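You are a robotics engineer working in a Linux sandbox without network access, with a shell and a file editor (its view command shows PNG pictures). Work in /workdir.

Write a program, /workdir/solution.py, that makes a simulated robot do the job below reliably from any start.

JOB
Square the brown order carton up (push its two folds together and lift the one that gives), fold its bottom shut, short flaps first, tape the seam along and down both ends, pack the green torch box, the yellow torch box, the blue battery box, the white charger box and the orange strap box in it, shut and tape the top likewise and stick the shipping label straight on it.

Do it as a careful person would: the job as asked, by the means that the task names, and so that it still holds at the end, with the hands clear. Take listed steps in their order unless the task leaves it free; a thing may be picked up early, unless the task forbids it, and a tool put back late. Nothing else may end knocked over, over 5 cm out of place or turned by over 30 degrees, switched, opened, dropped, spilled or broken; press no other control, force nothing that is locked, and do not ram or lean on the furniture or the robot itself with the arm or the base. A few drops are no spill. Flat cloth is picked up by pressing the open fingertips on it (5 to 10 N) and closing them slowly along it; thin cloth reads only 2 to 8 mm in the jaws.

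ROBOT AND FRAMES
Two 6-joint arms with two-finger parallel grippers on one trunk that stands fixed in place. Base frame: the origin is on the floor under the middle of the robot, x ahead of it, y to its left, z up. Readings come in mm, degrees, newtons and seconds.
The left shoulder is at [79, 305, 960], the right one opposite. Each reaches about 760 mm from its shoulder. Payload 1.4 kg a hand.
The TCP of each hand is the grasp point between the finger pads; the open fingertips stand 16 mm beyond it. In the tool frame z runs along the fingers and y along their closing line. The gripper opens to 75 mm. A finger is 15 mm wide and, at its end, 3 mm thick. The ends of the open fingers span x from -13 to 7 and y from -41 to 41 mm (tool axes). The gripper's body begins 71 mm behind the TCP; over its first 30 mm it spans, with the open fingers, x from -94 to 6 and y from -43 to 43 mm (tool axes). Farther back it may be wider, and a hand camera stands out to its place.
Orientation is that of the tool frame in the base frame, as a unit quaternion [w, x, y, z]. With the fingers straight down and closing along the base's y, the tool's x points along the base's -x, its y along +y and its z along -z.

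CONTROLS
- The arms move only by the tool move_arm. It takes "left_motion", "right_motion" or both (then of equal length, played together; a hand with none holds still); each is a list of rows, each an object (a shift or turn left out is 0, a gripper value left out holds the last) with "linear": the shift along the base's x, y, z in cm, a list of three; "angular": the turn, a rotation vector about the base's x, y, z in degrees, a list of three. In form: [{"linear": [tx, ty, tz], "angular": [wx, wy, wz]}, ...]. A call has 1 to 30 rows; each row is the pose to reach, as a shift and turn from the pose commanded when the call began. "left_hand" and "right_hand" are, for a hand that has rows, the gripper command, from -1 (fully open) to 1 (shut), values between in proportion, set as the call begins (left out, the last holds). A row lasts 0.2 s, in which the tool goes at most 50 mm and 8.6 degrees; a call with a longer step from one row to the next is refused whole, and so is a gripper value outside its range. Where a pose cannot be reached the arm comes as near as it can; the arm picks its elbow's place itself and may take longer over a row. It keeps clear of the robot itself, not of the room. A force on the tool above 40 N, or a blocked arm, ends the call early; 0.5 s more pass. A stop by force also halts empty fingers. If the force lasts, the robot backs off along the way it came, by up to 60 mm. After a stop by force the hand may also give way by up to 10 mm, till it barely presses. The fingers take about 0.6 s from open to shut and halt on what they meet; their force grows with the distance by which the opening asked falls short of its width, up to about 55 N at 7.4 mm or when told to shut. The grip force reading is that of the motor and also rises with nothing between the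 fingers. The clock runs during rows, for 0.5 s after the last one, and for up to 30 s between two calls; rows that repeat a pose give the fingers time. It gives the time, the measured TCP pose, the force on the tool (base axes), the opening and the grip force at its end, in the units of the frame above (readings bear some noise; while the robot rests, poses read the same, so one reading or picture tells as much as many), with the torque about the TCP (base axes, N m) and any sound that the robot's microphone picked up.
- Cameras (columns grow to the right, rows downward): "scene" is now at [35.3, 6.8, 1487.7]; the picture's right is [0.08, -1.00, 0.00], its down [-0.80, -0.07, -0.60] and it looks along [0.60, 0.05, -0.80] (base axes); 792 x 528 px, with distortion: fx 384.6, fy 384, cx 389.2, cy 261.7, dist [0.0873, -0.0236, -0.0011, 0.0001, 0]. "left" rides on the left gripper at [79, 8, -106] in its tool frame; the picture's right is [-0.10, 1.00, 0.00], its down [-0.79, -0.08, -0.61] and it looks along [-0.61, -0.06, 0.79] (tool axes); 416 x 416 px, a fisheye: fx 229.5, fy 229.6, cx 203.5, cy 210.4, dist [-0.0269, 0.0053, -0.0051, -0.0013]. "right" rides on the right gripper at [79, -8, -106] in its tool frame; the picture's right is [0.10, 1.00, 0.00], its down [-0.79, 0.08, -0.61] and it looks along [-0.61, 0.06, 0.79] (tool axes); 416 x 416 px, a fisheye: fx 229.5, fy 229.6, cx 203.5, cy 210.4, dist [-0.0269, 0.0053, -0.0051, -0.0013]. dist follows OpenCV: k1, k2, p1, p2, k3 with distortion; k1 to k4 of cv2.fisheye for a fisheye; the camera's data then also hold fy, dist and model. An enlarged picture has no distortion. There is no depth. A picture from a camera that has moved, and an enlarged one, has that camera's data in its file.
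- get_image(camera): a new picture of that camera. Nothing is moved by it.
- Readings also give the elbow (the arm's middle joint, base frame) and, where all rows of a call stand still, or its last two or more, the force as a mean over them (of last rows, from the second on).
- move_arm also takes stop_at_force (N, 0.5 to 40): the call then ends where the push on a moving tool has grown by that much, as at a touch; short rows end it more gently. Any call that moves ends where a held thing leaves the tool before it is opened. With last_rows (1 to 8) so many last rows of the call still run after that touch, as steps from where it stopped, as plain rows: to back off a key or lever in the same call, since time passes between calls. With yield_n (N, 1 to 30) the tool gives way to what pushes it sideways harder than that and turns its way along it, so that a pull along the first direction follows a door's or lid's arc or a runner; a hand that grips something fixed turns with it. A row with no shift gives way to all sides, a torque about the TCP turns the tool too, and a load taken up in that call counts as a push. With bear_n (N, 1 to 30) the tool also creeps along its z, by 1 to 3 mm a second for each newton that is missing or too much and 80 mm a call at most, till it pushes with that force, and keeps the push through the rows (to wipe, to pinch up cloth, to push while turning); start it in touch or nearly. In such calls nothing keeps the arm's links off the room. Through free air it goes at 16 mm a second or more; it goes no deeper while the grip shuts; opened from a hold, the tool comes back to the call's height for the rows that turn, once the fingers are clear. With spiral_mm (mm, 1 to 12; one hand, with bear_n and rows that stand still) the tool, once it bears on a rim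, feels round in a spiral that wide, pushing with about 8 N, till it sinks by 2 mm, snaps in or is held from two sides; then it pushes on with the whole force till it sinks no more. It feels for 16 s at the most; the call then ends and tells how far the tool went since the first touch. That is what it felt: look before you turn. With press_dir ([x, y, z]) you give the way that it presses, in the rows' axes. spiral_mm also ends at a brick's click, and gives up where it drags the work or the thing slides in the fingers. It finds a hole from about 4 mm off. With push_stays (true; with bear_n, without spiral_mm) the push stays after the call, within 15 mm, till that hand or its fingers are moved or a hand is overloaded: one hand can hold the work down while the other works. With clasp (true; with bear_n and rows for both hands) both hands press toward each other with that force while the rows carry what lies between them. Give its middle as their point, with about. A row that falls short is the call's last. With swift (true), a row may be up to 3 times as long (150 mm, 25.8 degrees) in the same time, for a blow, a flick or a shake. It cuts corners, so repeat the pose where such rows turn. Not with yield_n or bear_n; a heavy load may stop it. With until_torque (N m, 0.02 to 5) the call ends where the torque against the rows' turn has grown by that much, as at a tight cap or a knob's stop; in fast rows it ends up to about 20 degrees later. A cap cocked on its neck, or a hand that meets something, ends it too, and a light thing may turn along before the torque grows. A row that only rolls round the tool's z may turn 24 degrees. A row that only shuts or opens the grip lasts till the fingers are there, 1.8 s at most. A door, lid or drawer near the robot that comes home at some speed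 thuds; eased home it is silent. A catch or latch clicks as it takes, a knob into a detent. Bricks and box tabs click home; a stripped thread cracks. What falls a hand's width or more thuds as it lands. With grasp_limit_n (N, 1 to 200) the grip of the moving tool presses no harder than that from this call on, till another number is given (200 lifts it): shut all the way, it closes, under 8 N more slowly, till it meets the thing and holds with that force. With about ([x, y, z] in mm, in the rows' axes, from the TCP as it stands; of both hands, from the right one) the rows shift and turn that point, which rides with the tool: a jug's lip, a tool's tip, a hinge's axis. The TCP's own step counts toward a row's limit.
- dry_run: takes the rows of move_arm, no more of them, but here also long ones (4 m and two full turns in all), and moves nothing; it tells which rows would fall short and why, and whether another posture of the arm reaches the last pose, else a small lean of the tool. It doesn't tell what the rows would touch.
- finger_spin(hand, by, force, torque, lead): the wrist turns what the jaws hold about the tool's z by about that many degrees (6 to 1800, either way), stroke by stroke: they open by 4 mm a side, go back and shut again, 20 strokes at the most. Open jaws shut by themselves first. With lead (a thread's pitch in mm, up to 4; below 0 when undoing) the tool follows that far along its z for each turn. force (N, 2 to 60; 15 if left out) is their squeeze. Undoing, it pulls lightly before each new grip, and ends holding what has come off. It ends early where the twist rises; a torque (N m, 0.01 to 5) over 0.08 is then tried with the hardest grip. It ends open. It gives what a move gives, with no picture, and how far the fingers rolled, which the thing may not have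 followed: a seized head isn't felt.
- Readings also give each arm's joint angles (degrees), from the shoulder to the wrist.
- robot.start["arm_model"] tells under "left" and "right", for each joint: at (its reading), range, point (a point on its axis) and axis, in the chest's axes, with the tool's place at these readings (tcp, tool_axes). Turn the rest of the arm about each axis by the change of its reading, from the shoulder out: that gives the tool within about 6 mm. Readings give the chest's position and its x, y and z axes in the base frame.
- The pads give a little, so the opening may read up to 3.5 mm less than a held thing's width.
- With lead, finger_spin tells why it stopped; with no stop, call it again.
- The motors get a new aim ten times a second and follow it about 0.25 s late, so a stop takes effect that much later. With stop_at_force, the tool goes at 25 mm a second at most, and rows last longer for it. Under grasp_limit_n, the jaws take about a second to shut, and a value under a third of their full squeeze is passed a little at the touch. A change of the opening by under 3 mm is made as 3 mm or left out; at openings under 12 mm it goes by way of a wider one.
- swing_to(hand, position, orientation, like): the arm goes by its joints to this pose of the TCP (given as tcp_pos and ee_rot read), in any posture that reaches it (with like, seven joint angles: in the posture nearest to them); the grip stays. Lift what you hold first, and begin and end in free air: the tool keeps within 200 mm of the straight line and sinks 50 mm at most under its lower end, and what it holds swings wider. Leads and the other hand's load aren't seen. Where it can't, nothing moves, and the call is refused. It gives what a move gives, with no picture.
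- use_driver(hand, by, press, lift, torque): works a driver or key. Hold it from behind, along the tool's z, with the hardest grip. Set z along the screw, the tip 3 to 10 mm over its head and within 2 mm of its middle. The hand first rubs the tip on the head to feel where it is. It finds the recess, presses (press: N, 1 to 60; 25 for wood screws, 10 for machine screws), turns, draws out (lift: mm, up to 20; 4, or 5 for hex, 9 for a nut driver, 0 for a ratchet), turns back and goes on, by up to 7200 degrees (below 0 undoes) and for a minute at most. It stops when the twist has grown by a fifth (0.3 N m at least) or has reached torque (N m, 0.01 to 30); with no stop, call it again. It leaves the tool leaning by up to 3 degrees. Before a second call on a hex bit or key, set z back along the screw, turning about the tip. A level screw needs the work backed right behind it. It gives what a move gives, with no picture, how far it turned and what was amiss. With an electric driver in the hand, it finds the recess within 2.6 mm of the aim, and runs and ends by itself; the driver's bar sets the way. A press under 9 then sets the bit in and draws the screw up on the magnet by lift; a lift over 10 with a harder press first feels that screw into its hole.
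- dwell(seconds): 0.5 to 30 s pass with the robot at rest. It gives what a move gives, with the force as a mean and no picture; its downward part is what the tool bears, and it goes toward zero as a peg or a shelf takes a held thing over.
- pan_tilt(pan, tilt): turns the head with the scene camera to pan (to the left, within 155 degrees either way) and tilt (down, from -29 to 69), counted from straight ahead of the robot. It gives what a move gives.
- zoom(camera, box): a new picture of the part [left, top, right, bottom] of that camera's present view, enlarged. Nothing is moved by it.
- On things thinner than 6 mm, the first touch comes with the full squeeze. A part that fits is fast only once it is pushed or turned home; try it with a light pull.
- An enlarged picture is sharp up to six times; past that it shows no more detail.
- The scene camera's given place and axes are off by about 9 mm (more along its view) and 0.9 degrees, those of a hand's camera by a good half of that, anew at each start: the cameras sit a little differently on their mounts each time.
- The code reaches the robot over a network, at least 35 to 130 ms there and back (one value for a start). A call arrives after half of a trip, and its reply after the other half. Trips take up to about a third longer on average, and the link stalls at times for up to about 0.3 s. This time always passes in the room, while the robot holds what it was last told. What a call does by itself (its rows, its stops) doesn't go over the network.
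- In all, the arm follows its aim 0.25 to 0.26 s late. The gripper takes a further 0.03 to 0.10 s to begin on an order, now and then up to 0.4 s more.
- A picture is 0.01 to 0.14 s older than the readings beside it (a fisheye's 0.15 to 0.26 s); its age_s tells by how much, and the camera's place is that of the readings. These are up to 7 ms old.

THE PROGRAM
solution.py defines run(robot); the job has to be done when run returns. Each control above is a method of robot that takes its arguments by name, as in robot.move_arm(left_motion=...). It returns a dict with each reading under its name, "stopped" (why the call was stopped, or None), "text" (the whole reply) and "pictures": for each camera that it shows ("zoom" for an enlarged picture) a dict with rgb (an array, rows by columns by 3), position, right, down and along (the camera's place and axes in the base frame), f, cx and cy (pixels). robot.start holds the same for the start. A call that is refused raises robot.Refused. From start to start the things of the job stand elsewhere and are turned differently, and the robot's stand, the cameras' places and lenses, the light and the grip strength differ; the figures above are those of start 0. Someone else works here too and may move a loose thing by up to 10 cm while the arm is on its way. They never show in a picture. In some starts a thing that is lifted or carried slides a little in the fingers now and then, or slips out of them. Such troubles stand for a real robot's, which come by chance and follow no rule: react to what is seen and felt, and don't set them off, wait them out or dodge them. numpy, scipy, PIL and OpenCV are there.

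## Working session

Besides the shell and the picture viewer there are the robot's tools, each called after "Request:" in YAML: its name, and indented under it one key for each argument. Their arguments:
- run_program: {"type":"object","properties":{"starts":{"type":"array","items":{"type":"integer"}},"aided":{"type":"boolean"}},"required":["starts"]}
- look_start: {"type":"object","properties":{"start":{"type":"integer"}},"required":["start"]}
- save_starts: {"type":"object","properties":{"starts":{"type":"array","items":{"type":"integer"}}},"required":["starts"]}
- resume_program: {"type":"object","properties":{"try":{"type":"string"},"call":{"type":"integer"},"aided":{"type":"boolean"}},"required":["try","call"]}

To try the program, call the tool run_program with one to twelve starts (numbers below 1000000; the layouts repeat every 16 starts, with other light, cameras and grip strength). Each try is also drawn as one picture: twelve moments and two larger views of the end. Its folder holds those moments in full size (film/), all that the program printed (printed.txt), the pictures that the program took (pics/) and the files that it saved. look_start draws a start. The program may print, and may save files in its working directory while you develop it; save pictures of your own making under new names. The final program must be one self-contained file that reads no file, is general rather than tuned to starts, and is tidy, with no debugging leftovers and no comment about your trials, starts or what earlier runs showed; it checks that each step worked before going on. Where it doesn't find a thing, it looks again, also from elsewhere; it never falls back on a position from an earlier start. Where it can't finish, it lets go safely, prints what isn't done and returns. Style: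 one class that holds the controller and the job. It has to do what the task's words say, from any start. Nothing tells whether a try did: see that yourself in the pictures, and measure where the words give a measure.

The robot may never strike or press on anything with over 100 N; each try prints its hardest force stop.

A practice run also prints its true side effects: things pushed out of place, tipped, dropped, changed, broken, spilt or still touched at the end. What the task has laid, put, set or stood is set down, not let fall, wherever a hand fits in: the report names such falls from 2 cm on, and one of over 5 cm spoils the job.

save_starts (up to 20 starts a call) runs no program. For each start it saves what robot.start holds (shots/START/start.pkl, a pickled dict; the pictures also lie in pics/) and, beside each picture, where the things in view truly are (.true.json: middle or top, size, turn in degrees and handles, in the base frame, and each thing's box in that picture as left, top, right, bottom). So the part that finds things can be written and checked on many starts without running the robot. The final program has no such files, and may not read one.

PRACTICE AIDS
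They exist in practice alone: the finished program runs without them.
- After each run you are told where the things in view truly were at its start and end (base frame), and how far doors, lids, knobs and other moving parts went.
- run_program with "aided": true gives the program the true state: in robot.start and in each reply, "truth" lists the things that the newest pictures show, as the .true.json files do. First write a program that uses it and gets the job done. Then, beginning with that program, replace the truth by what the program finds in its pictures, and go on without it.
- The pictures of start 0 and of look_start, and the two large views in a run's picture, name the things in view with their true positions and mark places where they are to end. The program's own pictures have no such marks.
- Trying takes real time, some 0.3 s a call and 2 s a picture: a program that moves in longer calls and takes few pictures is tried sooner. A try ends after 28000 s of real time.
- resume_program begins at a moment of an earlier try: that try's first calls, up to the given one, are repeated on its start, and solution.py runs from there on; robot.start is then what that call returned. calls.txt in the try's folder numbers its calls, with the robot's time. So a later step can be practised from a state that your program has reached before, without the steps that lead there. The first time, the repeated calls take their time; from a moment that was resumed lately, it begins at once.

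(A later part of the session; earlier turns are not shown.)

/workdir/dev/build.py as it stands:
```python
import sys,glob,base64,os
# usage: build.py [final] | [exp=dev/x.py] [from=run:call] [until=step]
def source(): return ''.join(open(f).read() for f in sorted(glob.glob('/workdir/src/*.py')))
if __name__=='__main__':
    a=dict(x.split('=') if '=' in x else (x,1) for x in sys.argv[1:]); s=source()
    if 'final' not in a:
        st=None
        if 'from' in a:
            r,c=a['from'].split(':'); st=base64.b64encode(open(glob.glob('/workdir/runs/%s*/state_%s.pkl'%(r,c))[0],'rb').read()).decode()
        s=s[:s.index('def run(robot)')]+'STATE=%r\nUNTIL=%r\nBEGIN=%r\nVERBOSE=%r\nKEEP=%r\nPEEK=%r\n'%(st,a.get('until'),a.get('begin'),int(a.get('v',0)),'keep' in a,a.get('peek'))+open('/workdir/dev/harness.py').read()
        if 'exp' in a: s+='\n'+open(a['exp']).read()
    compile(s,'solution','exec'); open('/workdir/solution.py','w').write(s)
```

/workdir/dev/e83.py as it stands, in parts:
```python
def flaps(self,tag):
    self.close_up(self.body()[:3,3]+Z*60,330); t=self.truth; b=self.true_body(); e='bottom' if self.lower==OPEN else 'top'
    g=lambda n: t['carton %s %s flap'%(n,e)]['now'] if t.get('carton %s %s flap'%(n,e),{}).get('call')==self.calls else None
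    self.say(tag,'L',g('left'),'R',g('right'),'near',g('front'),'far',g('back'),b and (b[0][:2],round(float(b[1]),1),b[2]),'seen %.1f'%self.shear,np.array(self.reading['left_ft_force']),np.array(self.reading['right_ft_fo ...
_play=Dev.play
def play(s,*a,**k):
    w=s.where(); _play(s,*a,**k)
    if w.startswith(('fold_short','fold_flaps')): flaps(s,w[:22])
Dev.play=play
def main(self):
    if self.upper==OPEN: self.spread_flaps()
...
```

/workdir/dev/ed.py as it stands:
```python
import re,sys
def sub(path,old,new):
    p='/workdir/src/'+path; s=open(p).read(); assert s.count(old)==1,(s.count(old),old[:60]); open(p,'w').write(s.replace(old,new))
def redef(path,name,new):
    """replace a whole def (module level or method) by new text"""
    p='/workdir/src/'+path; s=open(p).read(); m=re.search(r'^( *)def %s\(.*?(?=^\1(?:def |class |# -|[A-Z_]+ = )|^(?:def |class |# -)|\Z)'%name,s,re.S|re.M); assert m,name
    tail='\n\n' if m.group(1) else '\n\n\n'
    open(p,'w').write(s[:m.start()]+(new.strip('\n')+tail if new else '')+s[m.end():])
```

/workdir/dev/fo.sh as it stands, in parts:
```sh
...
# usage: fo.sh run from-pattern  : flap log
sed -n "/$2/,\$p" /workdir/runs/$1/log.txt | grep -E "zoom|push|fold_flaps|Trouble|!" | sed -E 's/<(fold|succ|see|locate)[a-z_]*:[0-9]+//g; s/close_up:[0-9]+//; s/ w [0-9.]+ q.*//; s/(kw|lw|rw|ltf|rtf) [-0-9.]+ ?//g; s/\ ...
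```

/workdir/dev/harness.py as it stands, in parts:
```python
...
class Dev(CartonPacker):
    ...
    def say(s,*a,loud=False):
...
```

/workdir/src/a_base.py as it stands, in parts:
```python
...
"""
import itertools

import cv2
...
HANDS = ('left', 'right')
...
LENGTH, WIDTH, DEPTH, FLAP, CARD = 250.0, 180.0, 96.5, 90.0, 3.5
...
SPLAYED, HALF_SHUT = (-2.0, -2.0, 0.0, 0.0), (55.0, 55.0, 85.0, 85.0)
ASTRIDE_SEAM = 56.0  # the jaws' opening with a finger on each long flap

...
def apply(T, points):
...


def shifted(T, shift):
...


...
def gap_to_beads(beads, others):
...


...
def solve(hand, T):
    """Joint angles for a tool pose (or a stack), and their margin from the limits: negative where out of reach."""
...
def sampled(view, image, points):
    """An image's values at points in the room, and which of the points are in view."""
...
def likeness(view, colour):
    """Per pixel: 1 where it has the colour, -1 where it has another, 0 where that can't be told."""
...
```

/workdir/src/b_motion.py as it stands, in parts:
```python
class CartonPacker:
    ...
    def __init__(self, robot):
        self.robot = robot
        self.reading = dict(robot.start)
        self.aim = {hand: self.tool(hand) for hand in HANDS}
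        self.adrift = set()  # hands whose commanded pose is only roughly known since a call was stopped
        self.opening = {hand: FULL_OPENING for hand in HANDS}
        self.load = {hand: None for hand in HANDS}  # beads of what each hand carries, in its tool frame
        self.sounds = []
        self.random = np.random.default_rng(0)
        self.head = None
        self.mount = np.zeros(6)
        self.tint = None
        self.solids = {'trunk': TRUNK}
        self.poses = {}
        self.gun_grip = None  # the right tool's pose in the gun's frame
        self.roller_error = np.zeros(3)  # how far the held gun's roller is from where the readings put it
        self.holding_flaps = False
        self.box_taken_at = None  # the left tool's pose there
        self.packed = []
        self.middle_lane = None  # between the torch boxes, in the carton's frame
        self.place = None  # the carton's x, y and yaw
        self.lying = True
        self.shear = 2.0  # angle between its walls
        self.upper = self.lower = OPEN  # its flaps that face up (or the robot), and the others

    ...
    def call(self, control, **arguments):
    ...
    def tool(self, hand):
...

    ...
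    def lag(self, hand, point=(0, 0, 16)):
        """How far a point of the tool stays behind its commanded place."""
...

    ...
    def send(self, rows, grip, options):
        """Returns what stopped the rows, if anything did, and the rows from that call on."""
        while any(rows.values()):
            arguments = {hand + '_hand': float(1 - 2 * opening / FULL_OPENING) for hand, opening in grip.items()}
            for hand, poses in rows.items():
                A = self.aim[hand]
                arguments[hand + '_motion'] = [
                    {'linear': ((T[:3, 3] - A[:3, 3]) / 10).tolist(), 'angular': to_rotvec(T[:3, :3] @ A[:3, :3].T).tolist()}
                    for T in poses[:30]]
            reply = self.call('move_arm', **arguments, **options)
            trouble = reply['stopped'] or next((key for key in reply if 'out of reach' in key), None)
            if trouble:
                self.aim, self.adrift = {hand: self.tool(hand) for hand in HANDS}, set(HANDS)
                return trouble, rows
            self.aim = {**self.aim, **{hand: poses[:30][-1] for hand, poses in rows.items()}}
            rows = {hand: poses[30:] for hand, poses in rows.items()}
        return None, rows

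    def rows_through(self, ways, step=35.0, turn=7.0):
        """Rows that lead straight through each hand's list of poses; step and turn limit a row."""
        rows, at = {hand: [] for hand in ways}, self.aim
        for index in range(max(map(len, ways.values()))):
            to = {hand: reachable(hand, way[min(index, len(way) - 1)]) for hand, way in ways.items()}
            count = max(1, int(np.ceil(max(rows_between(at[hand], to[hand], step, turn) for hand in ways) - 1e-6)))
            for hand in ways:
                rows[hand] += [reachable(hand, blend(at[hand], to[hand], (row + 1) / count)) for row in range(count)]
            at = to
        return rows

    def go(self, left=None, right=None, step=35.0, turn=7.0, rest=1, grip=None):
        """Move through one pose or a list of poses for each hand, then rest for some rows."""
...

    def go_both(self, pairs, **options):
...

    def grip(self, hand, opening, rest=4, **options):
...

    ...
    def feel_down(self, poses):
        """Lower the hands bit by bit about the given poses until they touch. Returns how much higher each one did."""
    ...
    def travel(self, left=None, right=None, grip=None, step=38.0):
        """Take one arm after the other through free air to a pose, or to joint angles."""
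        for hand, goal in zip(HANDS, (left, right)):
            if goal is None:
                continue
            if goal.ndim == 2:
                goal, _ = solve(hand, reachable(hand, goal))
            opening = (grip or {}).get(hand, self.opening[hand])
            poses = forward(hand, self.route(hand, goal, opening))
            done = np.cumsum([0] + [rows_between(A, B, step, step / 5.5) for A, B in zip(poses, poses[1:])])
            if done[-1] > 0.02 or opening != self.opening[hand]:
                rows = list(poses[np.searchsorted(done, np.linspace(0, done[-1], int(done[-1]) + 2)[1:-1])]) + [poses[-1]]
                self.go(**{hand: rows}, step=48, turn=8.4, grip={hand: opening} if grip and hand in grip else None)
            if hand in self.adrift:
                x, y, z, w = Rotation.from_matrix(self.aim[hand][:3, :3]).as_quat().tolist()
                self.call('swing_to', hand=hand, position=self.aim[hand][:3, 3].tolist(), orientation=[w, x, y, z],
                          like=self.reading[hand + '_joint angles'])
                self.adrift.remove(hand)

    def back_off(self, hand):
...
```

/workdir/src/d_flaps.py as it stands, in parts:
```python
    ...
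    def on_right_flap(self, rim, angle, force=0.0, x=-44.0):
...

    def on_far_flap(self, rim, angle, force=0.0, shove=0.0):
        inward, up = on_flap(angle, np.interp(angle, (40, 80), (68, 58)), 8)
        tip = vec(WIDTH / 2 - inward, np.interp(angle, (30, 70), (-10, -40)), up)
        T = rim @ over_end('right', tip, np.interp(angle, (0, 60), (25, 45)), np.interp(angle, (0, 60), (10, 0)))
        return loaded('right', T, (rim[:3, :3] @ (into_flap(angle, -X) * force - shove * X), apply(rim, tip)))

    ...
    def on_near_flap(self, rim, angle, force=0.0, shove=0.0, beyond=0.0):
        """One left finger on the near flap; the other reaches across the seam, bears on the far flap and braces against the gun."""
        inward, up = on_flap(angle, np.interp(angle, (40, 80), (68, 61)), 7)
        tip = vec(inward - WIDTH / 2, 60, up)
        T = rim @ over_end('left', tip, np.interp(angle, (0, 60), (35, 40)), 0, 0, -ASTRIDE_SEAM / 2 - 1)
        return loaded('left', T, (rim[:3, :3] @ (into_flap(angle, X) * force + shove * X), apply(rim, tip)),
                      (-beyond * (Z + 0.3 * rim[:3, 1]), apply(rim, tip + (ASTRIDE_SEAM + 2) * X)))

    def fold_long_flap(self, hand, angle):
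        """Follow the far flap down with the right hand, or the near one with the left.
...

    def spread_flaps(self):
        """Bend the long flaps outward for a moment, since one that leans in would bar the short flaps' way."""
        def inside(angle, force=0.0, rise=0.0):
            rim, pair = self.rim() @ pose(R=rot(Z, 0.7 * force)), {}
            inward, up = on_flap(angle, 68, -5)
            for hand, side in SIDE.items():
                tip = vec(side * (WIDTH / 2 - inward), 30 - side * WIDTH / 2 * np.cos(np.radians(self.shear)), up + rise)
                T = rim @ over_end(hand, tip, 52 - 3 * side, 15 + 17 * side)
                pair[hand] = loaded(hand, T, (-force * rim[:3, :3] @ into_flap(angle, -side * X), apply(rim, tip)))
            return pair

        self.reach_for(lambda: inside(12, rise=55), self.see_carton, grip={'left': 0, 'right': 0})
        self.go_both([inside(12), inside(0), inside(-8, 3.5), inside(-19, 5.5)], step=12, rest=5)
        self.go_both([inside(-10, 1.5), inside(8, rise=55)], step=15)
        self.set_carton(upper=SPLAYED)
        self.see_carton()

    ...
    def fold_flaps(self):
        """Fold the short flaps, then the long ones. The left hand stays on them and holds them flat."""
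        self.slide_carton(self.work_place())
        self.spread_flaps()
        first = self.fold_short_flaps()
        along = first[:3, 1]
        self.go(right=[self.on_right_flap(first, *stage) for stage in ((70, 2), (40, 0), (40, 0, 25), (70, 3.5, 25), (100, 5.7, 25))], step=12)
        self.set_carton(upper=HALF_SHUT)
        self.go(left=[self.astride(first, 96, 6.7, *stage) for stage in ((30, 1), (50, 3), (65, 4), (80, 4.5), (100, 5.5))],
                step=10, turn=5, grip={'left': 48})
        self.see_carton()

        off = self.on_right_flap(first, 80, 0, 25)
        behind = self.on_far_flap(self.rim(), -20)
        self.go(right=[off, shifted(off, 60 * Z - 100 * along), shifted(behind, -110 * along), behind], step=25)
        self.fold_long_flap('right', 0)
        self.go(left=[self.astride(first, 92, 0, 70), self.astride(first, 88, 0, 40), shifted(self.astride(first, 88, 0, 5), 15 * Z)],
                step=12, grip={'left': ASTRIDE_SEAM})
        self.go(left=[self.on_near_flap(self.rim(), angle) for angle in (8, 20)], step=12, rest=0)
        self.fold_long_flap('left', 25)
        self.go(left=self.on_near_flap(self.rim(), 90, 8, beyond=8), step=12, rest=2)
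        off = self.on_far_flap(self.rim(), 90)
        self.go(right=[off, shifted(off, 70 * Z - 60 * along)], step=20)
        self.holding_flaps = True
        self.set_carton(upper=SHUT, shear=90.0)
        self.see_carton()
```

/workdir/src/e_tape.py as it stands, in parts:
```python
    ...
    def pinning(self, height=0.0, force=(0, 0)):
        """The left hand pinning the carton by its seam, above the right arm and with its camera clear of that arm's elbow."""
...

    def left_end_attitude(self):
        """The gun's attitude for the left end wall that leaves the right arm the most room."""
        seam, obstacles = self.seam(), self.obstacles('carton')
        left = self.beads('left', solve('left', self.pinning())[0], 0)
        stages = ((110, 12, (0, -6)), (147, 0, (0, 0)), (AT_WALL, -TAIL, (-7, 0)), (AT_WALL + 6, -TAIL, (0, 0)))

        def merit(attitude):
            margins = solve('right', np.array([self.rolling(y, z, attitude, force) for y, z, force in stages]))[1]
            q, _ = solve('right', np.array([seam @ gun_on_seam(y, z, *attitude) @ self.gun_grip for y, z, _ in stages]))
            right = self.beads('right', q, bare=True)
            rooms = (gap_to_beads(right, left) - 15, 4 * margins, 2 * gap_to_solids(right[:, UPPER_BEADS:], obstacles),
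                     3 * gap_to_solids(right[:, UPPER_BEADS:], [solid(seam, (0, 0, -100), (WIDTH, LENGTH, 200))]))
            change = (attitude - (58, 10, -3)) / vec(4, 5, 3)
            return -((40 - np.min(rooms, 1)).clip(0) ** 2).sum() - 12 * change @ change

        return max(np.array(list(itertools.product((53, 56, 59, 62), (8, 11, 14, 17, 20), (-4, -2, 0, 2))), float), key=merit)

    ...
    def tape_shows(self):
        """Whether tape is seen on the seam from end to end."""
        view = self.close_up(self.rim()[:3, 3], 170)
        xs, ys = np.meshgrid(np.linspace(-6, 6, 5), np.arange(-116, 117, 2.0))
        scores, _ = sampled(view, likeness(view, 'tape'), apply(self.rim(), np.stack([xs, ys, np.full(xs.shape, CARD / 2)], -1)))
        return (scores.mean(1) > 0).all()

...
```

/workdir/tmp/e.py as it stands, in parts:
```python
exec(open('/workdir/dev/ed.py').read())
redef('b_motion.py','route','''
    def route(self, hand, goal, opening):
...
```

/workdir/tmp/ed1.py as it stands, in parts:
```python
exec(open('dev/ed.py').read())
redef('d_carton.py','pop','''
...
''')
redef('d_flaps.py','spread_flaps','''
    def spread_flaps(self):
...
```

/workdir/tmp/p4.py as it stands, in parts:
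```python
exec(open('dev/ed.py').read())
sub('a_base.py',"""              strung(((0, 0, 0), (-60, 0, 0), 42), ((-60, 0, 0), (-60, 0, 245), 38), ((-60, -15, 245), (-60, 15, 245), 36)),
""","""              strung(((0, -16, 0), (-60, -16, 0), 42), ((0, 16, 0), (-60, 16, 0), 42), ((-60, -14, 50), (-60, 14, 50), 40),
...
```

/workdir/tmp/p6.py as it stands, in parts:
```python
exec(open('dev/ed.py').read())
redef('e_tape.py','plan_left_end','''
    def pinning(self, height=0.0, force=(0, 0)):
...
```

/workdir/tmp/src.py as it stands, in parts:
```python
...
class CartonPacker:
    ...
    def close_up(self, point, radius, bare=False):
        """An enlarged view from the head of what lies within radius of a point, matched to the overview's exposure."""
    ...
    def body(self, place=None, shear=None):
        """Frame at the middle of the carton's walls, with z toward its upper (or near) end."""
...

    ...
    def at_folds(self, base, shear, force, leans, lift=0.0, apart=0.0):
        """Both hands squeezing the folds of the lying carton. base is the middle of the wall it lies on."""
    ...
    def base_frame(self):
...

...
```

```bash
cd /workdir && python3 - <<'E'
exec(open('dev/ed.py').read())
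sub('b_motion.py','''            trouble = reply['stopped'] or next((key for key in reply if 'out of reach' in key), None)
            if trouble:
                self.aim, self.adrift = {hand: self.tool(hand) for hand in HANDS}, set(HANDS)
                return trouble, rows
''','''            if reply['stopped']:
                self.aim, self.adrift = {hand: self.tool(hand) for hand in HANDS}, set(HANDS)
                return reply['stopped'], rows
            self.adrift |= {hand for hand in rows if f'{hand} hand out of reach' in reply['text']}
''')
sub('b_motion.py','is only roughly known since a call was stopped','is only roughly known since a call was stopped or fell short')
sub('e_tape.py',"solve('left', self.pinning())[0], 0)","solve('left', self.pinning(0, (3, -9)))[0], 0)")
sub('e_tape.py',"gap_to_beads(right, left) - 15","gap_to_beads(right, left) - 12")
sub('d_flaps.py',"np.interp(angle, (40, 80), (68, 58)), 8)","np.interp(angle, (20, 45), (68, 56)), 8)")
sub('d_flaps.py',"np.interp(angle, (40, 80), (68, 61)), 7)","np.interp(angle, (40, 80), (64, 59)), 7)")
sub('d_flaps.py','''        off = self.on_right_flap(first, 80, 0, 25)
        behind = self.on_far_flap(self.rim(), -20)
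        self.go(right=[off, shifted(off, 60 * Z - 100 * along), shifted(behind, -110 * along), behind], step=25)
        self.fold_long_flap('right', 0)
''','''        self.go(right=self.on_right_flap(first, 80, 0, 25), step=25, rest=0)
        self.fold_far_flap()
''')
sub('d_flaps.py','''    def spread_flaps(self):''','''    def top_values(self, view, image, xs, ys):
        """An image's values on a grid in the plane of the shut flaps."""
        xs, ys = np.meshgrid(xs, ys)
        return sampled(view, image, apply(self.rim(), np.stack([xs, ys, np.full(xs.shape, CARD / 2)], -1)))[0]

    def fold_far_flap(self):
        """It is down once its half of the opening looks as brown and bright as the near flap: the inside is darker."""
        for _ in range(3):
            rim = self.rim()
            behind = [shifted(self.on_far_flap(rim, -20), rim[:3, :3] @ shift) for shift in ((-96, -165, 0), (0, -110, 0), (0, 0, 0))]
            self.go(right=[shifted(self.tool('right'), 8 * Z), *behind], step=25)
            self.fold_long_flap('right', 0)
            view, ys = self.close_up(self.rim()[:3, 3], 170), np.arange(-15, 21, 5)
            near, far = (np.median(self.top_values(view, view['tones'][2], np.arange(x, x + 31, 5), ys)) for x in (-55, 45))
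            if near - far < 0.38 and np.median(self.top_values(view, likeness(view, 'brown'), np.arange(45, 76, 5), ys)) >= 0:
                return
        raise RuntimeError('the far flap does not stay down')

    def spread_flaps(self):''')
sub('d_flaps.py',"        along = first[:3, 1]\n","")
sub('d_flaps.py',"70 * Z - 60 * along","70 * Z - 60 * first[:3, 1]")
sub('e_tape.py','''        xs, ys = np.meshgrid(np.linspace(-6, 6, 5), np.arange(-116, 117, 2.0))
        scores, _ = sampled(view, likeness(view, 'tape'), apply(self.rim(), np.stack([xs, ys, np.full(xs.shape, CARD / 2)], -1)))
        return (scores.mean(1) > 0).all()''','''        return (self.top_values(view, likeness(view, 'tape'), np.linspace(-6, 6, 5), np.arange(-116, 117, 2)).mean(1) > 0).all()''')
E
python3 dev/build.py exp=dev/e83.py from=127_start24:155 && echo ok; sed -n '/STEP 2/,$p' runs/127_start31/log.txt | grep -vE "feel_down|travel" | sed -E 's/<[a-z_]*:[0-9]+//g; s/ w [0-9.]+//; s/\.0\b//g; s/[][(),'"'"']//g; s/  +/ /g; s/(kw|rw|ltf|rtf|lbf|rbf|kbf|ktf|fbf|ftf) [-0-9.]+ ?//g' | cut -c1-130 | head -42
```

```text
ok
#49 STEP 2 square the carton up t=58
#50 zoom close_up:857 336 176 742 -98 0 
#50 see_tube 325.6 87.4 -6.9 2 None
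#53 zoom close_up:857 336 176 742 -98 0 lw 2
#53 see_carton 325.3 87.1 -6.9 2 None
#62 squeeze:1118 l p 349.9 302.3 760.5 lag -21.9 -31.4 -2.1 F 0.5 8.6 4.5 q -7 21 138 3 77 -10
#62 squeeze:1118 r p 304.9 -126.9 758.7 lag 17.4 38.3 13.5 F -0.6 -7.4 1.1 q 29 25 131 12 88 37
#63 squeeze:1118 l p 350. 302.4 760.5 lag -20.9 -31.2 -1.6 F 0.4 8.4 1.5 q -6 21 138 4 77 -10
#63 squeeze:1118 r p 302.8 -118.4 810.5 lag 19.6 52.7 1.6 F -1.7 -8.2 -0.6 q 41 30 107 50 108 48
#64 squeeze:1118 l p 348.9 300.4 760.1 lag -35.4 -58.5 4.9 F 1.5 13.5 1.5 q -6 21 138 4 77 -10
#64 squeeze:1118 r p 303.9 -116.6 809.8 lag 35.4 97. 9.5 F -2.3 -15.5 0.1 q 41 31 107 50 108 48
#65 squeeze:1118 l p 340.9 282.5 761.7 lag -9.7 -8.8 -2.7 F 1.1 2.1 1.1 q -5 21 138 6 72 -9
#65 squeeze:1118 r p 322.1 -41.9 863.3 lag 0.1 3.2 -1.5 F -0.1 0. 0.9 q 45 27 97 51 102 52
#66 zoom close_up:857 328 150 742 -97 0 lw 2
#66 see_tube 326. 62.3 -3.4 2 None
#67 squeeze:1118 l p 351.1 313.9 762.3 lag 2.5 3. 1.9 F -0.1 0.1 -1.1 q -8 21 137 5 77 -12
#67 squeeze:1118 r p 308.7 -128.7 764.1 lag -11.6 -16.6 -6.3 F 0.4 1.8 1.2 q 28 24 132 12 87 36
#68 pop:1136 l p 352.2 318.2 825.9 lag 1.4 0.1 1.1 F 1.9 0.3 -2.4 q -8 9 133 21 79 -12
#68 pop:1136 r p 295.8 -146.9 831.4 lag 1.6 0.8 1.7 F -0.2 -0.6 -0.3 q 28 12 126 34 91 35
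#68 Trouble the carton did not open pop:1137
#69 back_off:821 l p 351.5 318.4 825.7 lag 0.7 -0.2 0.2 F 0.4 1.3 0.1 q -8 9 133 21 79 -12
#70 back_off:821 r p 295.8 -146.9 831.4 lag 0. 0.1 0. F 0.2 -0.3 0.1 q 28 12 126 34 91 35
#73 get_image overview:841 328 149 742 -97 0 
#73 STEP 2 square the carton up t=108
#74 zoom close_up:857 328 149 742 -97 0 
#74 see_tube 322. 60. -4.9 2 None
#77 zoom close_up:857 328 149 742 -97 0 lw 2
#77 see_carton 322.7 60.1 -4.4 2 None
#84 squeeze:1118 l p 339.2 275.6 761.8 lag -16.4 -28.4 -1.2 F 4. 8.5 0.1 q -1 18 142 0 79 -2
#84 squeeze:1118 r p 310.1 -154.5 767.2 lag 14.5 34.5 11.1 F -1.3 -8.4 1.3 q 25 21 134 12 88 30
#85 squeeze:1118 l p 339.5 276.2 761.5 lag -15.7 -28.7 -0.5 F 0.2 6.8 3.9 q -1 18 142 0 79 -2
#85 squeeze:1118 r p 308.4 -142.3 818.7 lag 18.8 46.4 2.1 F -1.9 -7.7 -0.8 q 38 25 113 45 109 41
#86 squeeze:1118 l p 339.6 274.1 761.4 lag -26.8 -57.6 7.5 F 0.5 12.9 1.6 q -1 18 142 0 79 -2
#86 squeeze:1118 r p 309.8 -140.7 818.2 lag 34.1 93.9 10.1 F -1.7 -14.1 0. q 38 25 113 45 109 41
#87 squeeze:1118 l p 326.8 252.6 762. lag -1. -2.5 -0.9 F -0.5 0. 0.9 q 0 18 143 1 74 -1
#87 squeeze:1118 r p 325.9 -70.4 867.4 lag -0.3 2.4 3. F 0.2 -0.8 -0.5 q 42 22 103 48 103 46
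#88 zoom close_up:857 321 122 742 -97 0 lw 2.1
#88 see_tube 324.4 33.2 -1.2 2 None
#89 squeeze:1118 l p 338.3 289.7 763.4 lag 2.3 1.1 0.9 F 0.4 -0.5 -0.6 q -3 18 142 2 80 -4
#89 squeeze:1118 r p 312.7 -159.5 772.1 lag -8.2 -13.5 -5.9 F -0.2 1.8 1.7 q 23 20 135 12 87 29
#90 pop:1136 l p 340.7 291.6 826.3 lag 0. 0.6 0.7 F 0.4 1. -0.4 q -2 6 137 19 82 -4
#90 pop:1136 r p 303.4 -176.2 831. lag 1.2 2.2 2.1 F -1.6 -0.8 0.2 q 23 9 130 31 91 28
```

Request:
resume_program:
  try: "127_start24"
  call: 155
  aided: true

```text
start 24: the program ran to its end; ended at 487 s after 69 calls; force stops 0; side effects: od carton right bottom is still touched; od carton front bottom is still touched; od carton back bottom is still touched; picture: runs/133_start24/film.png
truly, at the start (base frame, mm): green torch box middle [645.0, 503.0, 776.0], turned -95.0 degrees; brown order carton inside top [377.0, 236.0, 833.0], turned -95.0 degrees; yellow torch box middle [555.0, 511.0, 776.0], turned -95.0 degrees; blue battery box middle [480.0, 570.0, 759.0], turned -95.0 degrees; white charger box middle [471.0, 467.0, 765.0], turned -95.0 degrees; orange strap box middle [405.0, 525.0, 760.0], turned -95.0 degrees; shipping label middle [470.0, -363.0, 823.0], turned -90.0 degrees; brown order carton back bottom flap middle [310.0, 61.0, 752.0], turned to 0.0 degrees (shut 90.0, open 0.0); brown order carton left bottom flap middle [333.0, 275.0, 749.0], turned to 0.0 degrees (shut 90.0, open 0.0); brown order carton back wall middle [404.0, 53.0, 752.0], turned to 178.0 degrees (shut 90.0, open 0.0); brown order carton left wall middle [422.0, 267.0, 749.0], turned to 2.0 degrees (shut 90.0, open 0.0); brown order carton front bottom flap middle [326.0, 240.0, 742.0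], turned to 0.0 degrees (shut 90.0, open 0.0); brown order carton left top flap middle [512.0, 259.0, 749.0], turned to 0.0 degrees (shut 90.0, open 0.0); brown order carton back top flap middle [497.0, 45.0, 752.0], turned to 0.0 degrees (shut 90.0, open 0.0); red tape gun middle [403.0, -208.0, 777.0], turned 0.0 degrees; order board middle [525.0, 514.0, 744.0], turned -95.0 degrees
truly, at the end (base frame, mm): brown order carton middle [367.0, -6.0, 879.0], turned -102.0 degrees; green torch box middle [645.0, 503.0, 776.0], turned -95.0 degrees; brown order carton inside top [457.0, -24.0, 921.0], turned -102.0 degrees; yellow torch box middle [555.0, 511.0, 776.0], turned -95.0 degrees; shipping label middle [470.0, -364.0, 823.0], turned -90.0 degrees; brown order carton right bottom flap middle [439.0, -101.0, 919.0], turned to 95.6 degrees (shut 90.0, open 0.0); brown order carton left bottom flap middle [476.0, 58.0, 923.0], turned to 89.7 degrees (shut 90.0, open 0.0); brown order carton front bottom flap middle [403.0, -13.0, 954.0], turned to 54.1 degrees (shut 90.0, open 0.0); brown order carton back bottom flap middle [504.0, -27.0, 931.0], turned to 85.6 degrees (shut 90.0, open 0.0); brown order carton right wall middle [432.0, -145.0, 879.0], turned to 92.0 degrees (shut 90.0, open 0.0); brown order carton left wall middle [484.0, 103.0, 879.0], turned to 92.0 degrees (shut 90.0, open 0.0); brown order carton back wall middle [548.0, -37.0, 879.0], turned to 88.0 degrees (shut 90.0, open 0.0); brown order carton right top flap middle [432.0, -144.0, 789.0], turned to 2.2 degrees (shut 90.0, open 0.0); brown order carton front top flap middle [368.0, -6.0, 785.0], turned to 1.1 degrees (shut 90.0, open 0.0); brown order carton back top flap middle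 [545.0, -36.0, 785.0], turned to 3.8 degrees (shut 90.0, open 0.0); brown order carton left top flap middle [484.0, 103.0, 789.0], turned to 0.0 degrees (shut 90.0, open 0.0)
truly, parts that move: brown order carton back bottom flap turns from 90 (shut) to 0 (open) degrees: 0 at the start, -2.9 to 85.6 on the way, 85.6 at the end; brown order carton left bottom flap turns from 90 (shut) to 0 (open) degrees: 0 at the start, 0 to 104.1 on the way, 89.7 at the end; brown order carton back wall turns from 90 (shut) to 0 (open) degrees: 178 at the start, 86.5 to 178 on the way, 88 at the end; brown order carton left wall turns from 90 (shut) to 0 (open) degrees: 2 at the start, 2 to 93.5 on the way, 92 at the end; brown order carton front bottom flap turns from 90 (shut) to 0 (open) degrees: 0 at the start, -1.5 to 54.1 on the way, 54.1 at the end; brown order carton left top flap turns from 90 (shut) to 0 (open) degrees: 0 at the start, 0 to 0 on the way, 0 at the end; brown order carton back top flap turns from 90 (shut) to 0 (open) degrees: 0 at the start, 0 to 10.2 on the way, 3.8 at the end; brown order carton right bottom flap turns from 90 (shut) to 0 (open) degrees: -0 at the start, -0 to 104.2 on the way, 95.6 at the end
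#160 fold_short_flaps:1359< L 35.7 R 33.4 near -1.5 far -2.8 (array([409.5,   3.5]), -3.4, 93.5) seen 94.0 [-1.8  0.6  2.9] [ 0.  -4.2  2.6]
#163 fold_short_flaps:1367< L 36.3 R 34.9 near -1.5 far -2.8 (array([409.5,   3.5]), -3.4, 93.5) seen 92.2 [1.4 1.8 5.4] [-0.6 -3.2  4.1]
#166 fold_short_flaps:1367< L 36.7 R 34.9 near -1.5 far -2.8 (array([409.5,   3.5]), -3.4, 93.5) seen 92.2 [0.7 2.6 3.8] [-1.1 -4.5  3. ]
#169 fold_short_flaps:1367< L 37.9 R 35.2 near -1.5 far -2.8 (array([410.5,   3.5]), -2.5, 92.5) seen 92.2 [1.2 2.2 3.7] [-2.7 -4.9  2.3]
#172 fold_short_flaps:1367< L 38.6 R 35.2 near -1.4 far -2.8 (array([411. ,   3.5]), -2.3, 92.3) seen 91.3 [0.7 1.3 2.8] [-1.5 -3.4  2.3]
#175 fold_short_flaps:1367< L 38.8 R 35.1 near -1.4 far -2.8 (array([413.,   3.]), -1.4, 91.3) seen 91.1 [2.8 2.  3.7] [-3.1 -4.1  0.8]
#178 fold_short_flaps:1369< L 92.3 R 97.1 near -1.4 far -2.8 (array([414.,   3.]), -1.4, 91.3) seen 90.4 [0.4 0.5 4.6] [-0.6 -0.7  4.8]
#180 fold_short_flaps:1371< L 102.8 R 97.8 near -1.4 far -2.8 (array([411.5,   3. ]), -1.1, 91.3) seen 90.4 [1.7 0.8 6.1] [-1.5  0.8  3.8]
#182 fold_short_flaps:1371< L 93.2 R 102.5 near -1.4 far -2.8 (array([414.,   3.]), -1.4, 91.3) seen 90.4 [0.1 0.4 3.4] [-0.6  0.   4.2]
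#184 fold_short_flaps:1371< L 97.6 R 104.2 near -1.4 far None (array([414.,   3.]), -1.4, 91.3) seen 90.4 [ 0.6 -0.5  4.9] [-0.6  0.2  3.5]
#186 fold_flaps:1382<main:2 L 97.7 R 101.1 near -1.4 far -2.8 (array([414.,   3.]), -1.4, 91.2) seen 90.4 [ 0.1 -0.3  4. ] [-0.1 -0.3  4.9]
#188 fold_flaps:1384<main:2 L 102.1 R 102.8 near 51.0 far -2.8 (array([439.5,   0.5]), 0.7, 91.1) seen 90.4 [-2.  -1.3  6.6] [0.1 0.2 4.1]
#191 fold_flaps:1388<main:2 L 102.4 R 88.8 near 51.0 far -2.8 (array([442.,   2.]), 1.4, 91.5) seen 90.4 [-2.3  0.5  8.4] [-3.5 -1.3 -3.8]
#193 ! push:1294<fold_long_flap:1302 ['stopped in row 9 (left hand): the held thing left the tool; the commanded pose is now the measured one']
#202 fold_flaps:1390<main:2 L 89.3 R 92.2 near 48.8 far 81.6 (array([424.5,  -4.5]), 2.0, 89.7) seen 90.4 [ 1.3  0.3 -2.9] [ 0.6  1.3 13.7]
#204 fold_flaps:1392<main:2 L 89.6 R 96.4 near 50.0 far 84.1 (array([432.5, -12.5]), -1.1, 92.0) seen 90.4 [-0.9  0.  -0.8] [-0.7  0.6 12.3]
#222 FAILED RuntimeError('a long flap does not go down') fold_long_flap:1306<fold_flaps:1393<main:2107<run:2066
#222 END step 4 t=483 cpu=6
```

```bash
cd /workdir && sed -n '/#191 fold_flaps/,$p' runs/133_start24/log.txt | grep -vE "see_carton" | sed -E 's/<[a-z_]*:[0-9]+//g; s/\.0\b//g; s/[][(),'"'"']//g; s/  +/ /g; s/(kw|rw|ltf|rtf) [-0-9.]+ ?//g; s/close_up:[0-9]+//' | cut -c1-130 | head -34; python3 dev/picn.py 3 520 133_start24:195,199,200,202,204,210
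```

```text
#191 fold_flaps:1388 L 102.4 R 88.8 near 51 far -2.8 array442. 2. 1.4 91.5 seen 90.4 -2.3 0.5 8.4 -3.5 -1.3 -3.8
#192 fold_far_flap:1318 r p 578.6 -52.5 1006.4 lag -22.5 27.4 -7.3 F 1.6 -6.3 1.9 w 0 q 14 40 63 31 39 -41
#193 ! push:1294 stopped in row 9 left hand: the held thing left the tool; the commanded pose is now the measured one
#194 push:1294 r p 500.1 -23.5 994.9 lag -28.4 4.5 -6.2 F 7.3 -0.3 2.3 w 0 q 20 36 67 46 38 -46
#195 zoom  343 -5 883 -90 92 kbf 32.7 ktf 7.5 fbf 53 ftf -0.9 lbf 101 lw 91.9 rbf 88.9 
#196 push:1294 r p 463.7 -33.3 973.2 lag -6.5 -10.4 -13.8 F 2.5 0.1 4.8 w 0 q 22 36 65 60 44 -55
#197 zoom  343 -5 883 -90 92 kbf 67.7 ktf 7.7 fbf 53 ftf -0.9 lbf 101 lw 91.9 rbf 89 
#198 push:1294 r p 442. -49.7 938.8 lag 8.7 -29.6 -39.6 F 5.8 1. 14.4 w 0 q 22 34 75 57 46 -57
#199 zoom  347 -5 879 -91 90 kbf 84.3 ktf 10.2 fbf 52.8 lbf 101.2 lw 91.9 rbf 89.2 
#200 zoom  347 -5 879 -91 90 kbf 84.3 ktf 10.2 fbf 52.8 lbf 101.2 lw 91.9 rbf 89.2 
#201 fold_flaps:1390 l p 348.3 103.3 942. lag -4.9 -5.7 17.1 F 1.3 0.3 -2.9 w 56.2 q 10 0 140 -9 23 -29
#202 zoom  333 -7 881 -88 90 kbf 81.6 fbf 48.8 lbf 89.3 lw 89.7 rbf 92.2 
#202 fold_flaps:1390 L 89.3 R 92.2 near 48.8 far 81.6 array424.5 -4.5 2 89.7 seen 90.4 1.3 0.3 -2.9 0.6 1.3 13.7
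#203 fold_flaps:1392 l p 395.2 75.4 984.6 lag 0.1 -12.1 18.2 F -0.9 0. -0.8 w 56.2 q 20 11 100 42 43 -51
#204 zoom  340 -14 888 -91 90 kbf 84.1 fbf 50 lbf 89.6 lw 92 rbf 96.4 
#204 fold_flaps:1392 L 89.6 R 96.4 near 50 far 84.1 array432.5 -12.5 -1.1 92 seen 90.4 -0.9 0. -0.8 -0.7 0.6 12.3
#205 push:1294 l p 444.3 72.4 977.7 lag 5.3 0.8 4. F -3.1 1. 0.5 w 56.2 q 19 17 94 39 46 -55
#206 zoom  362 -6 880 -100 90 kbf 84.1 ktf 3.1 fbf 52.6 ftf 2.4 lbf 89.6 lw 92 rbf 96.1 
#207 push:1294 l p 453.1 58.7 971.5 lag 28.6 -4. -22.2 F -5.8 4. 9.8 w 56.8 q 19 34 69 64 40 -68
#208 zoom  365 -5 879 -102 90 kbf 83.9 ktf 2.8 fbf 52.9 ftf 2.3 lbf 89.6 lw 92 rbf 96 
#209 push:1294 l p 453.5 58. 969.6 lag 34.1 -3.6 -29.1 F -7.1 6.8 10.7 w 56.8 q 19 37 64 69 39 -70
#210 zoom  365 -5 879 -102 90 kbf 83.9 ktf 2.8 fbf 53 ftf 2.2 lbf 89.6 lw 92 rbf 96 
#211 push:1294 l p 453.7 58.2 969.4 lag 36.2 -2.4 -32.8 F -3.9 6.6 13.2 w 56.8 q 19 37 65 68 39 -70
#212 zoom  365 -5 879 -102 90 kbf 84 ktf 2.8 fbf 53.1 ftf 2.2 lbf 89.6 lw 92 rbf 95.9 
#213 push:1294 l p 454.3 58.4 969. lag 37.9 -0.7 -36.4 F -8. 5.5 14.4 w 56.8 q 18 37 64 69 39 -70
#214 zoom  366 -5 879 -102 90 kbf 84 ktf 2.9 fbf 53.1 ftf 2.2 lbf 89.6 lw 92 rbf 95.9 
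#215 push:1294 l p 454.5 58.5 968.7 lag 39.5 0.9 -40.5 F -8.3 5.7 14.1 w 57 q 18 38 64 70 39 -70
#216 zoom  366 -5 879 -102 90 kbf 84.1 ktf 2.9 fbf 53.2 ftf 2.1 lbf 89.6 lw 92 rbf 95.8 
#217 push:1294 l p 454.8 58.4 968.5 lag 41.6 2.3 -43.9 F -5.2 5.9 16.4 w 57 q 18 38 64 70 39 -70
#218 zoom  366 -5 879 -102 90 kbf 84.2 ktf 2.9 fbf 53.3 ftf 2.1 lbf 89.6 lw 92 rbf 95.8 
#219 push:1294 l p 455. 58.2 968.2 lag 43. 4.3 -47.9 F -7.4 6.8 16.9 w 57 q 18 38 64 69 38 -70
#220 zoom  366 -5 879 -102 90 kbf 84.4 ktf 3 fbf 53.4 ftf 2 lbf 89.6 lw 92 rbf 95.7 
#221 push:1294 l p 455.4 58.2 967.7 lag 44.2 6. -51.8 F -5.9 6.6 18.1 w 57 q 18 38 64 70 39 -70
#222 zoom  366 -5 879 -102 90 kbf 85 ktf 3 fbf 53.8 ftf 2 lbf 89.6 lw 92 rbf 95.7 
```

```bash
cd /workdir && python3 - <<'E'
exec(open('dev/ed.py').read())
sub('d_flaps.py',"np.interp(angle, (20, 45), (68, 56)), 8)","np.interp(angle, (20, 45, 85), (68, 56, 46)), 8)")
sub('d_flaps.py',"np.interp(angle, (40, 80), (64, 59)), 7)","np.interp(angle, (40, 85), (64, 54)), 7)")
sub('a_base.py',"ASTRIDE_SEAM = 56.0","ASTRIDE_SEAM = 60.0")
sub('d_flaps.py',"""step=10, turn=5, grip={'left': 48})
""","""step=10, turn=5, grip={'left': 45})
        self.grip('left', 49, rest=1)  # jaws that opened last count as empty, so the flap may shift in them
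""")
sub('b_motion.py','''                self.aim, self.adrift = {hand: self.tool(hand) for hand in HANDS}, set(HANDS)
                return reply['stopped'], rows
''','''                self.aim, self.adrift = {hand: self.tool(hand) for hand in HANDS}, set(HANDS)
                for hand in HANDS:
                    self.anchor(hand)
                return reply['stopped'], rows
''')
sub('b_motion.py','''            if hand in self.adrift:
                x, y, z, w = Rotation.from_matrix(self.aim[hand][:3, :3]).as_quat().tolist()
                self.call('swing_to', hand=hand, position=self.aim[hand][:3, 3].tolist(), orientation=[w, x, y, z],
                          like=self.reading[hand + '_joint angles'])
                self.adrift.remove(hand)
''','''            if hand in self.adrift:
                self.anchor(hand)
''')
sub('b_motion.py','''    def rows_through(self''','''    def anchor(self, hand):
        """Rows are relative, so this makes the robot's commanded pose the one that is taken for it here."""
        x, y, z, w = Rotation.from_matrix(self.aim[hand][:3, :3]).as_quat().tolist()
        with contextlib.suppress(RuntimeError):
            self.call('swing_to', hand=hand, position=self.aim[hand][:3, 3].tolist(), orientation=[w, x, y, z],
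                      like=self.reading[hand + '_joint angles'])
            self.adrift.remove(hand)

    def rows_through(self''')
sub('a_base.py',"import itertools\n","import contextlib\nimport itertools\n")
E
cat > dev/e85.py <<'E'
def main(self):
    def look(tag):
        self.close_up(self.tool('right')[:3,3],70); self.close_up(self.body()[:3,3],330); t=self.truth
        g=lambda n:(t[n]['centre'],t[n].get('now')) if n in t and t[n]['call']>=self.calls-1 else None
        self.say(tag,'R',apply(self.tool('right'),(0,0,16)),'lean',np.degrees(np.arcsin(self.tool('right')[1,2])).round(),'lag',self.lag('right'),'L',apply(self.tool('left'),(0,0,16)),g('carton back wall'),g('carton left wall'),t['carton']['centre'],t['carton']['tilt'],loud=True)
    def start(height):
        pair = self.at_folds(self.base_frame(), 2, 0, (6, -4), apart=12)
        return {hand: shifted(pair[hand], Z * height) for hand in HANDS}
    def squeeze(*stages, rest=2):
        for stage in stages:
            pair=self.at_folds(base,*stage); self.go_both([{hand: shifted(pair[hand], felt[hand]) for hand in HANDS}], step=8, rest=rest); look(stage[:2])
    base, leans = self.base_frame(), (8, 18)
    felt = self.feel_down(start(0)); print(felt)
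    squeeze((2, 0, (6, -4), 2, 12), (2, 3, (8, -6), 2), (2, 8, (8, -6)),(8, 8, (8, -8)), (22, 8, (8, 0)), (22, 8, leans))
    squeeze((22,10,leans),(22,15,leans),(24,10,leans),(30,9,(8,17)),(36,8.5,(8,15)),(42,8,(8,14)))
E
python3 dev/build.py exp=dev/e85.py from=127_start31:53
```

```text
(no output)
```

Request:
resume_program:
  try: "127_start31"
  call: 53
  aided: true

```text
start 31: the program ran to its end; ended at 103 s after 46 calls; force stops 0; side effects: od carton is still touched; picture: runs/134_start31/film.png
truly, at the start (base frame, mm): brown order carton middle [336.0, 176.0, 742.0], turned -98.0 degrees; green torch box middle [603.0, 442.0, 776.0], turned -92.0 degrees; brown order carton inside top [295.0, 182.0, 833.0], turned -98.0 degrees; yellow torch box middle [513.0, 445.0, 776.0], turned -92.0 degrees; blue battery box middle [435.0, 500.0, 759.0], turned -92.0 degrees; white charger box middle [431.0, 396.0, 765.0], turned -92.0 degrees; orange strap box middle [363.0, 450.0, 760.0], turned -92.0 degrees; shipping label middle [493.0, -369.0, 823.0], turned -87.0 degrees; brown order carton back wall middle [312.0, -2.0, 752.0], turned to 178.0 degrees (shut 90.0, open 0.0); brown order carton back bottom flap middle [219.0, 11.0, 752.0], turned to 0.0 degrees (shut 90.0, open 0.0); brown order carton back top flap middle [405.0, -15.0, 752.0], turned to 0.0 degrees (shut 90.0, open 0.0); brown order carton front bottom flap middle [243.0, 189.0, 742.0], turned to 0.0 degrees (shut 90.0, open 0.0); brown order carton left wall middle [341.0, 211.0, 749.0], turned to 2.0 degrees (shut 90.0, open 0.0); brown order carton left bottom flap middle [252.0, 224.0, 749.0], turned to 0.0 degrees (shut 90.0, open 0.0); brown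 order carton front top flap middle [429.0, 164.0, 742.0], turned to 0.0 degrees (shut 90.0, open 0.0); brown order carton left top flap middle [430.0, 199.0, 749.0], turned to 0.0 degrees (shut 90.0, open 0.0)
truly, at the end (base frame, mm): brown order carton middle [325.0, 147.0, 744.0], turned -95.0 degrees; green torch box middle [603.0, 442.0, 776.0], turned -92.0 degrees; brown order carton inside top [282.0, 149.0, 836.0], turned -95.0 degrees; yellow torch box middle [513.0, 445.0, 776.0], turned -92.0 degrees; blue battery box middle [435.0, 500.0, 759.0], turned -92.0 degrees; white charger box middle [431.0, 396.0, 765.0], turned -92.0 degrees; orange strap box middle [363.0, 450.0, 760.0], turned -92.0 degrees; shipping label middle [493.0, -369.0, 823.0], turned -87.0 degrees; brown order carton left wall middle [328.0, 182.0, 752.0], turned to 2.0 degrees (shut 90.0, open 0.0); brown order carton back wall middle [308.0, -32.0, 751.0], turned to 178.0 degrees (shut 90.0, open 0.0); brown order carton left bottom flap middle [238.0, 190.0, 752.0], turned to -0.9 degrees (shut 90.0, open 0.0); brown order carton left top flap middle [417.0, 174.0, 752.0], turned to -0.1 degrees (shut 90.0, open 0.0); brown order carton back top flap middle [402.0, -41.0, 751.0], turned to 0.1 degrees (shut 90.0, open 0.0); brown order carton back bottom flap middle [215.0, -24.0, 751.0], turned to -0.2 degrees (shut 90.0, open 0.0); brown order carton front bottom flap middle [231.0, 156.0, 744.0], turned to 0.6 degrees (shut 90.0, open 0.0); brown order carton front top flap middle [418.0, 139.0, 744.0], turned to 0.4 degrees (shut 90.0, open 0.0)
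truly, parts that move: brown order carton back wall turns from 90 (shut) to 0 (open) degrees: 178 at the start, 175.9 to 178 on the way, 178 at the end; brown order carton back bottom flap turns from 90 (shut) to 0 (open) degrees: 0 at the start, -0.2 to 5.8 on the way, -0.2 at the end; brown order carton back top flap turns from 90 (shut) to 0 (open) degrees: 0 at the start, 0 to 0.1 on the way, 0.1 at the end; brown order carton front bottom flap turns from 90 (shut) to 0 (open) degrees: 0 at the start, 0 to 2.4 on the way, 0.6 at the end; brown order carton left wall turns from 90 (shut) to 0 (open) degrees: 2 at the start, 2 to 4.1 on the way, 2 at the end; brown order carton left bottom flap turns from 90 (shut) to 0 (open) degrees: 0 at the start, -2 to 0 on the way, -0.9 at the end; brown order carton front top flap turns from 90 (shut) to 0 (open) degrees: 0 at the start, 0 to 0.4 on the way, 0.4 at the end; brown order carton left top flap turns from 90 (shut) to 0 (open) degrees: 0 at the start, -0.1 to 0 on the way, -0.1 at the end
{'left': array([0. , 0. , 3.1]), 'right': array([-0. , -0. , -6.8])}
#64 (2, 0) R [ 299.2 -143.6  740.8] lean 3.0 lag [ 0.2 -1.6 -0.4] L [359.4 316.7 745.7] ([312.0, -2.0, 752.0], 178.0) ([341.0, 211.0, 749.0], 2.0) [336.0, 176.0, 742.0] 0
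#67 (2, 3) R [ 305.6 -126.6  742.3] lean 7.0 lag [ 4.8 10.9  3. ] L [355.8 300.7 746.5] ([311.0, -4.0, 752.0], 178.0) ([341.0, 209.0, 749.0], 2.0) [336.0, 174.0, 742.0] 0
#70 (2, 8) R [ 306.4 -125.6  742.6] lean 7.0 lag [18.4 38.9 14. ] L [354.6 298.7 745.3] ([311.0, -4.0, 752.0], 178.0) ([341.0, 209.0, 749.0], 2.0) [336.0, 174.0, 742.0] 0
#73 (8, 8) R [ 306.4 -125.5  752. ] lean 8.0 lag [18.2 39.1 18.1] L [354.6 298.5 745.4] ([311.0, -4.0, 758.0], 178.0) ([341.0, 209.0, 751.0], 2.0) [336.0, 174.0, 744.0] 1
#76 (22, 8) R [ 304.7 -122.7  791.1] lean -1.0 lag [20.  49.6 16.8] L [354.6 298.8 745.6] ([310.0, -1.0, 785.0], 178.0) ([340.0, 210.0, 759.0], 2.0) [335.0, 175.0, 756.0] 6
#79 (22, 8) R [ 304.4 -124.2  796. ] lean -19.0 lag [19.8 53.5  1.1] L [354.6 298.8 745.7] ([310.0, -1.0, 787.0], 178.0) ([340.0, 210.0, 759.0], 2.0) [335.0, 175.0, 756.0] 6
#82 (22, 10) R [ 304.6 -123.7  795.6] lean -19.0 lag [24.8 66.4  2.7] L [354.5 298.2 745.6] ([310.0, -1.0, 786.0], 178.0) ([340.0, 210.0, 759.0], 2.0) [335.0, 175.0, 756.0] 6
#85 (22, 15) R [ 305.1 -122.7  794.9] lean -19.0 lag [36.3 99.2  9.6] L [353.6 296.3 745.4] ([310.0, -1.0, 786.0], 177.9) ([340.0, 210.0, 759.0], 2.1) [335.0, 175.0, 756.0] 6
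#88 (24, 10) R [ 305.1 -123.5  797.7] lean -19.0 lag [24.1 68.3  5.8] L [354.2 298.2 745.4] ([310.0, -1.0, 788.0], 177.9) ([341.0, 210.0, 760.0], 2.1) [335.0, 175.0, 757.0] 7
#91 (30, 9) R [ 304.4 -120.2  809.9] lean -19.0 lag [22.3 66.   8.4] L [354.9 298.8 746.7] ([310.0, 0.0, 795.0], 175.9) ([340.0, 211.0, 764.0], 4.1) [336.0, 175.0, 758.0] 7
#94 (36, 8.5) R [324.9 -51.5 834.8] lean -5.0 lag [ 1.1  3.5 -1.5] L [338.3 274.3 743.6] ([308.0, -32.0, 751.0], 178.0) ([329.0, 183.0, 752.0], 2.0) [326.0, 148.0, 744.0] 1
#97 (42, 8) R [326.1 -41.8 847. ] lean -5.0 lag [-0.7  1.6 -0.7] L [336.6 274.  743.6] ([308.0, -32.0, 751.0], 178.0) ([328.0, 182.0, 752.0], 2.0) [325.0, 147.0, 744.0] 1
#97 END step 2 t=100 cpu=1
```

```bash
cd /workdir; python3 dev/picn.py 4 390 134_start31:69,75,78,90
```

```text
(no output)
```

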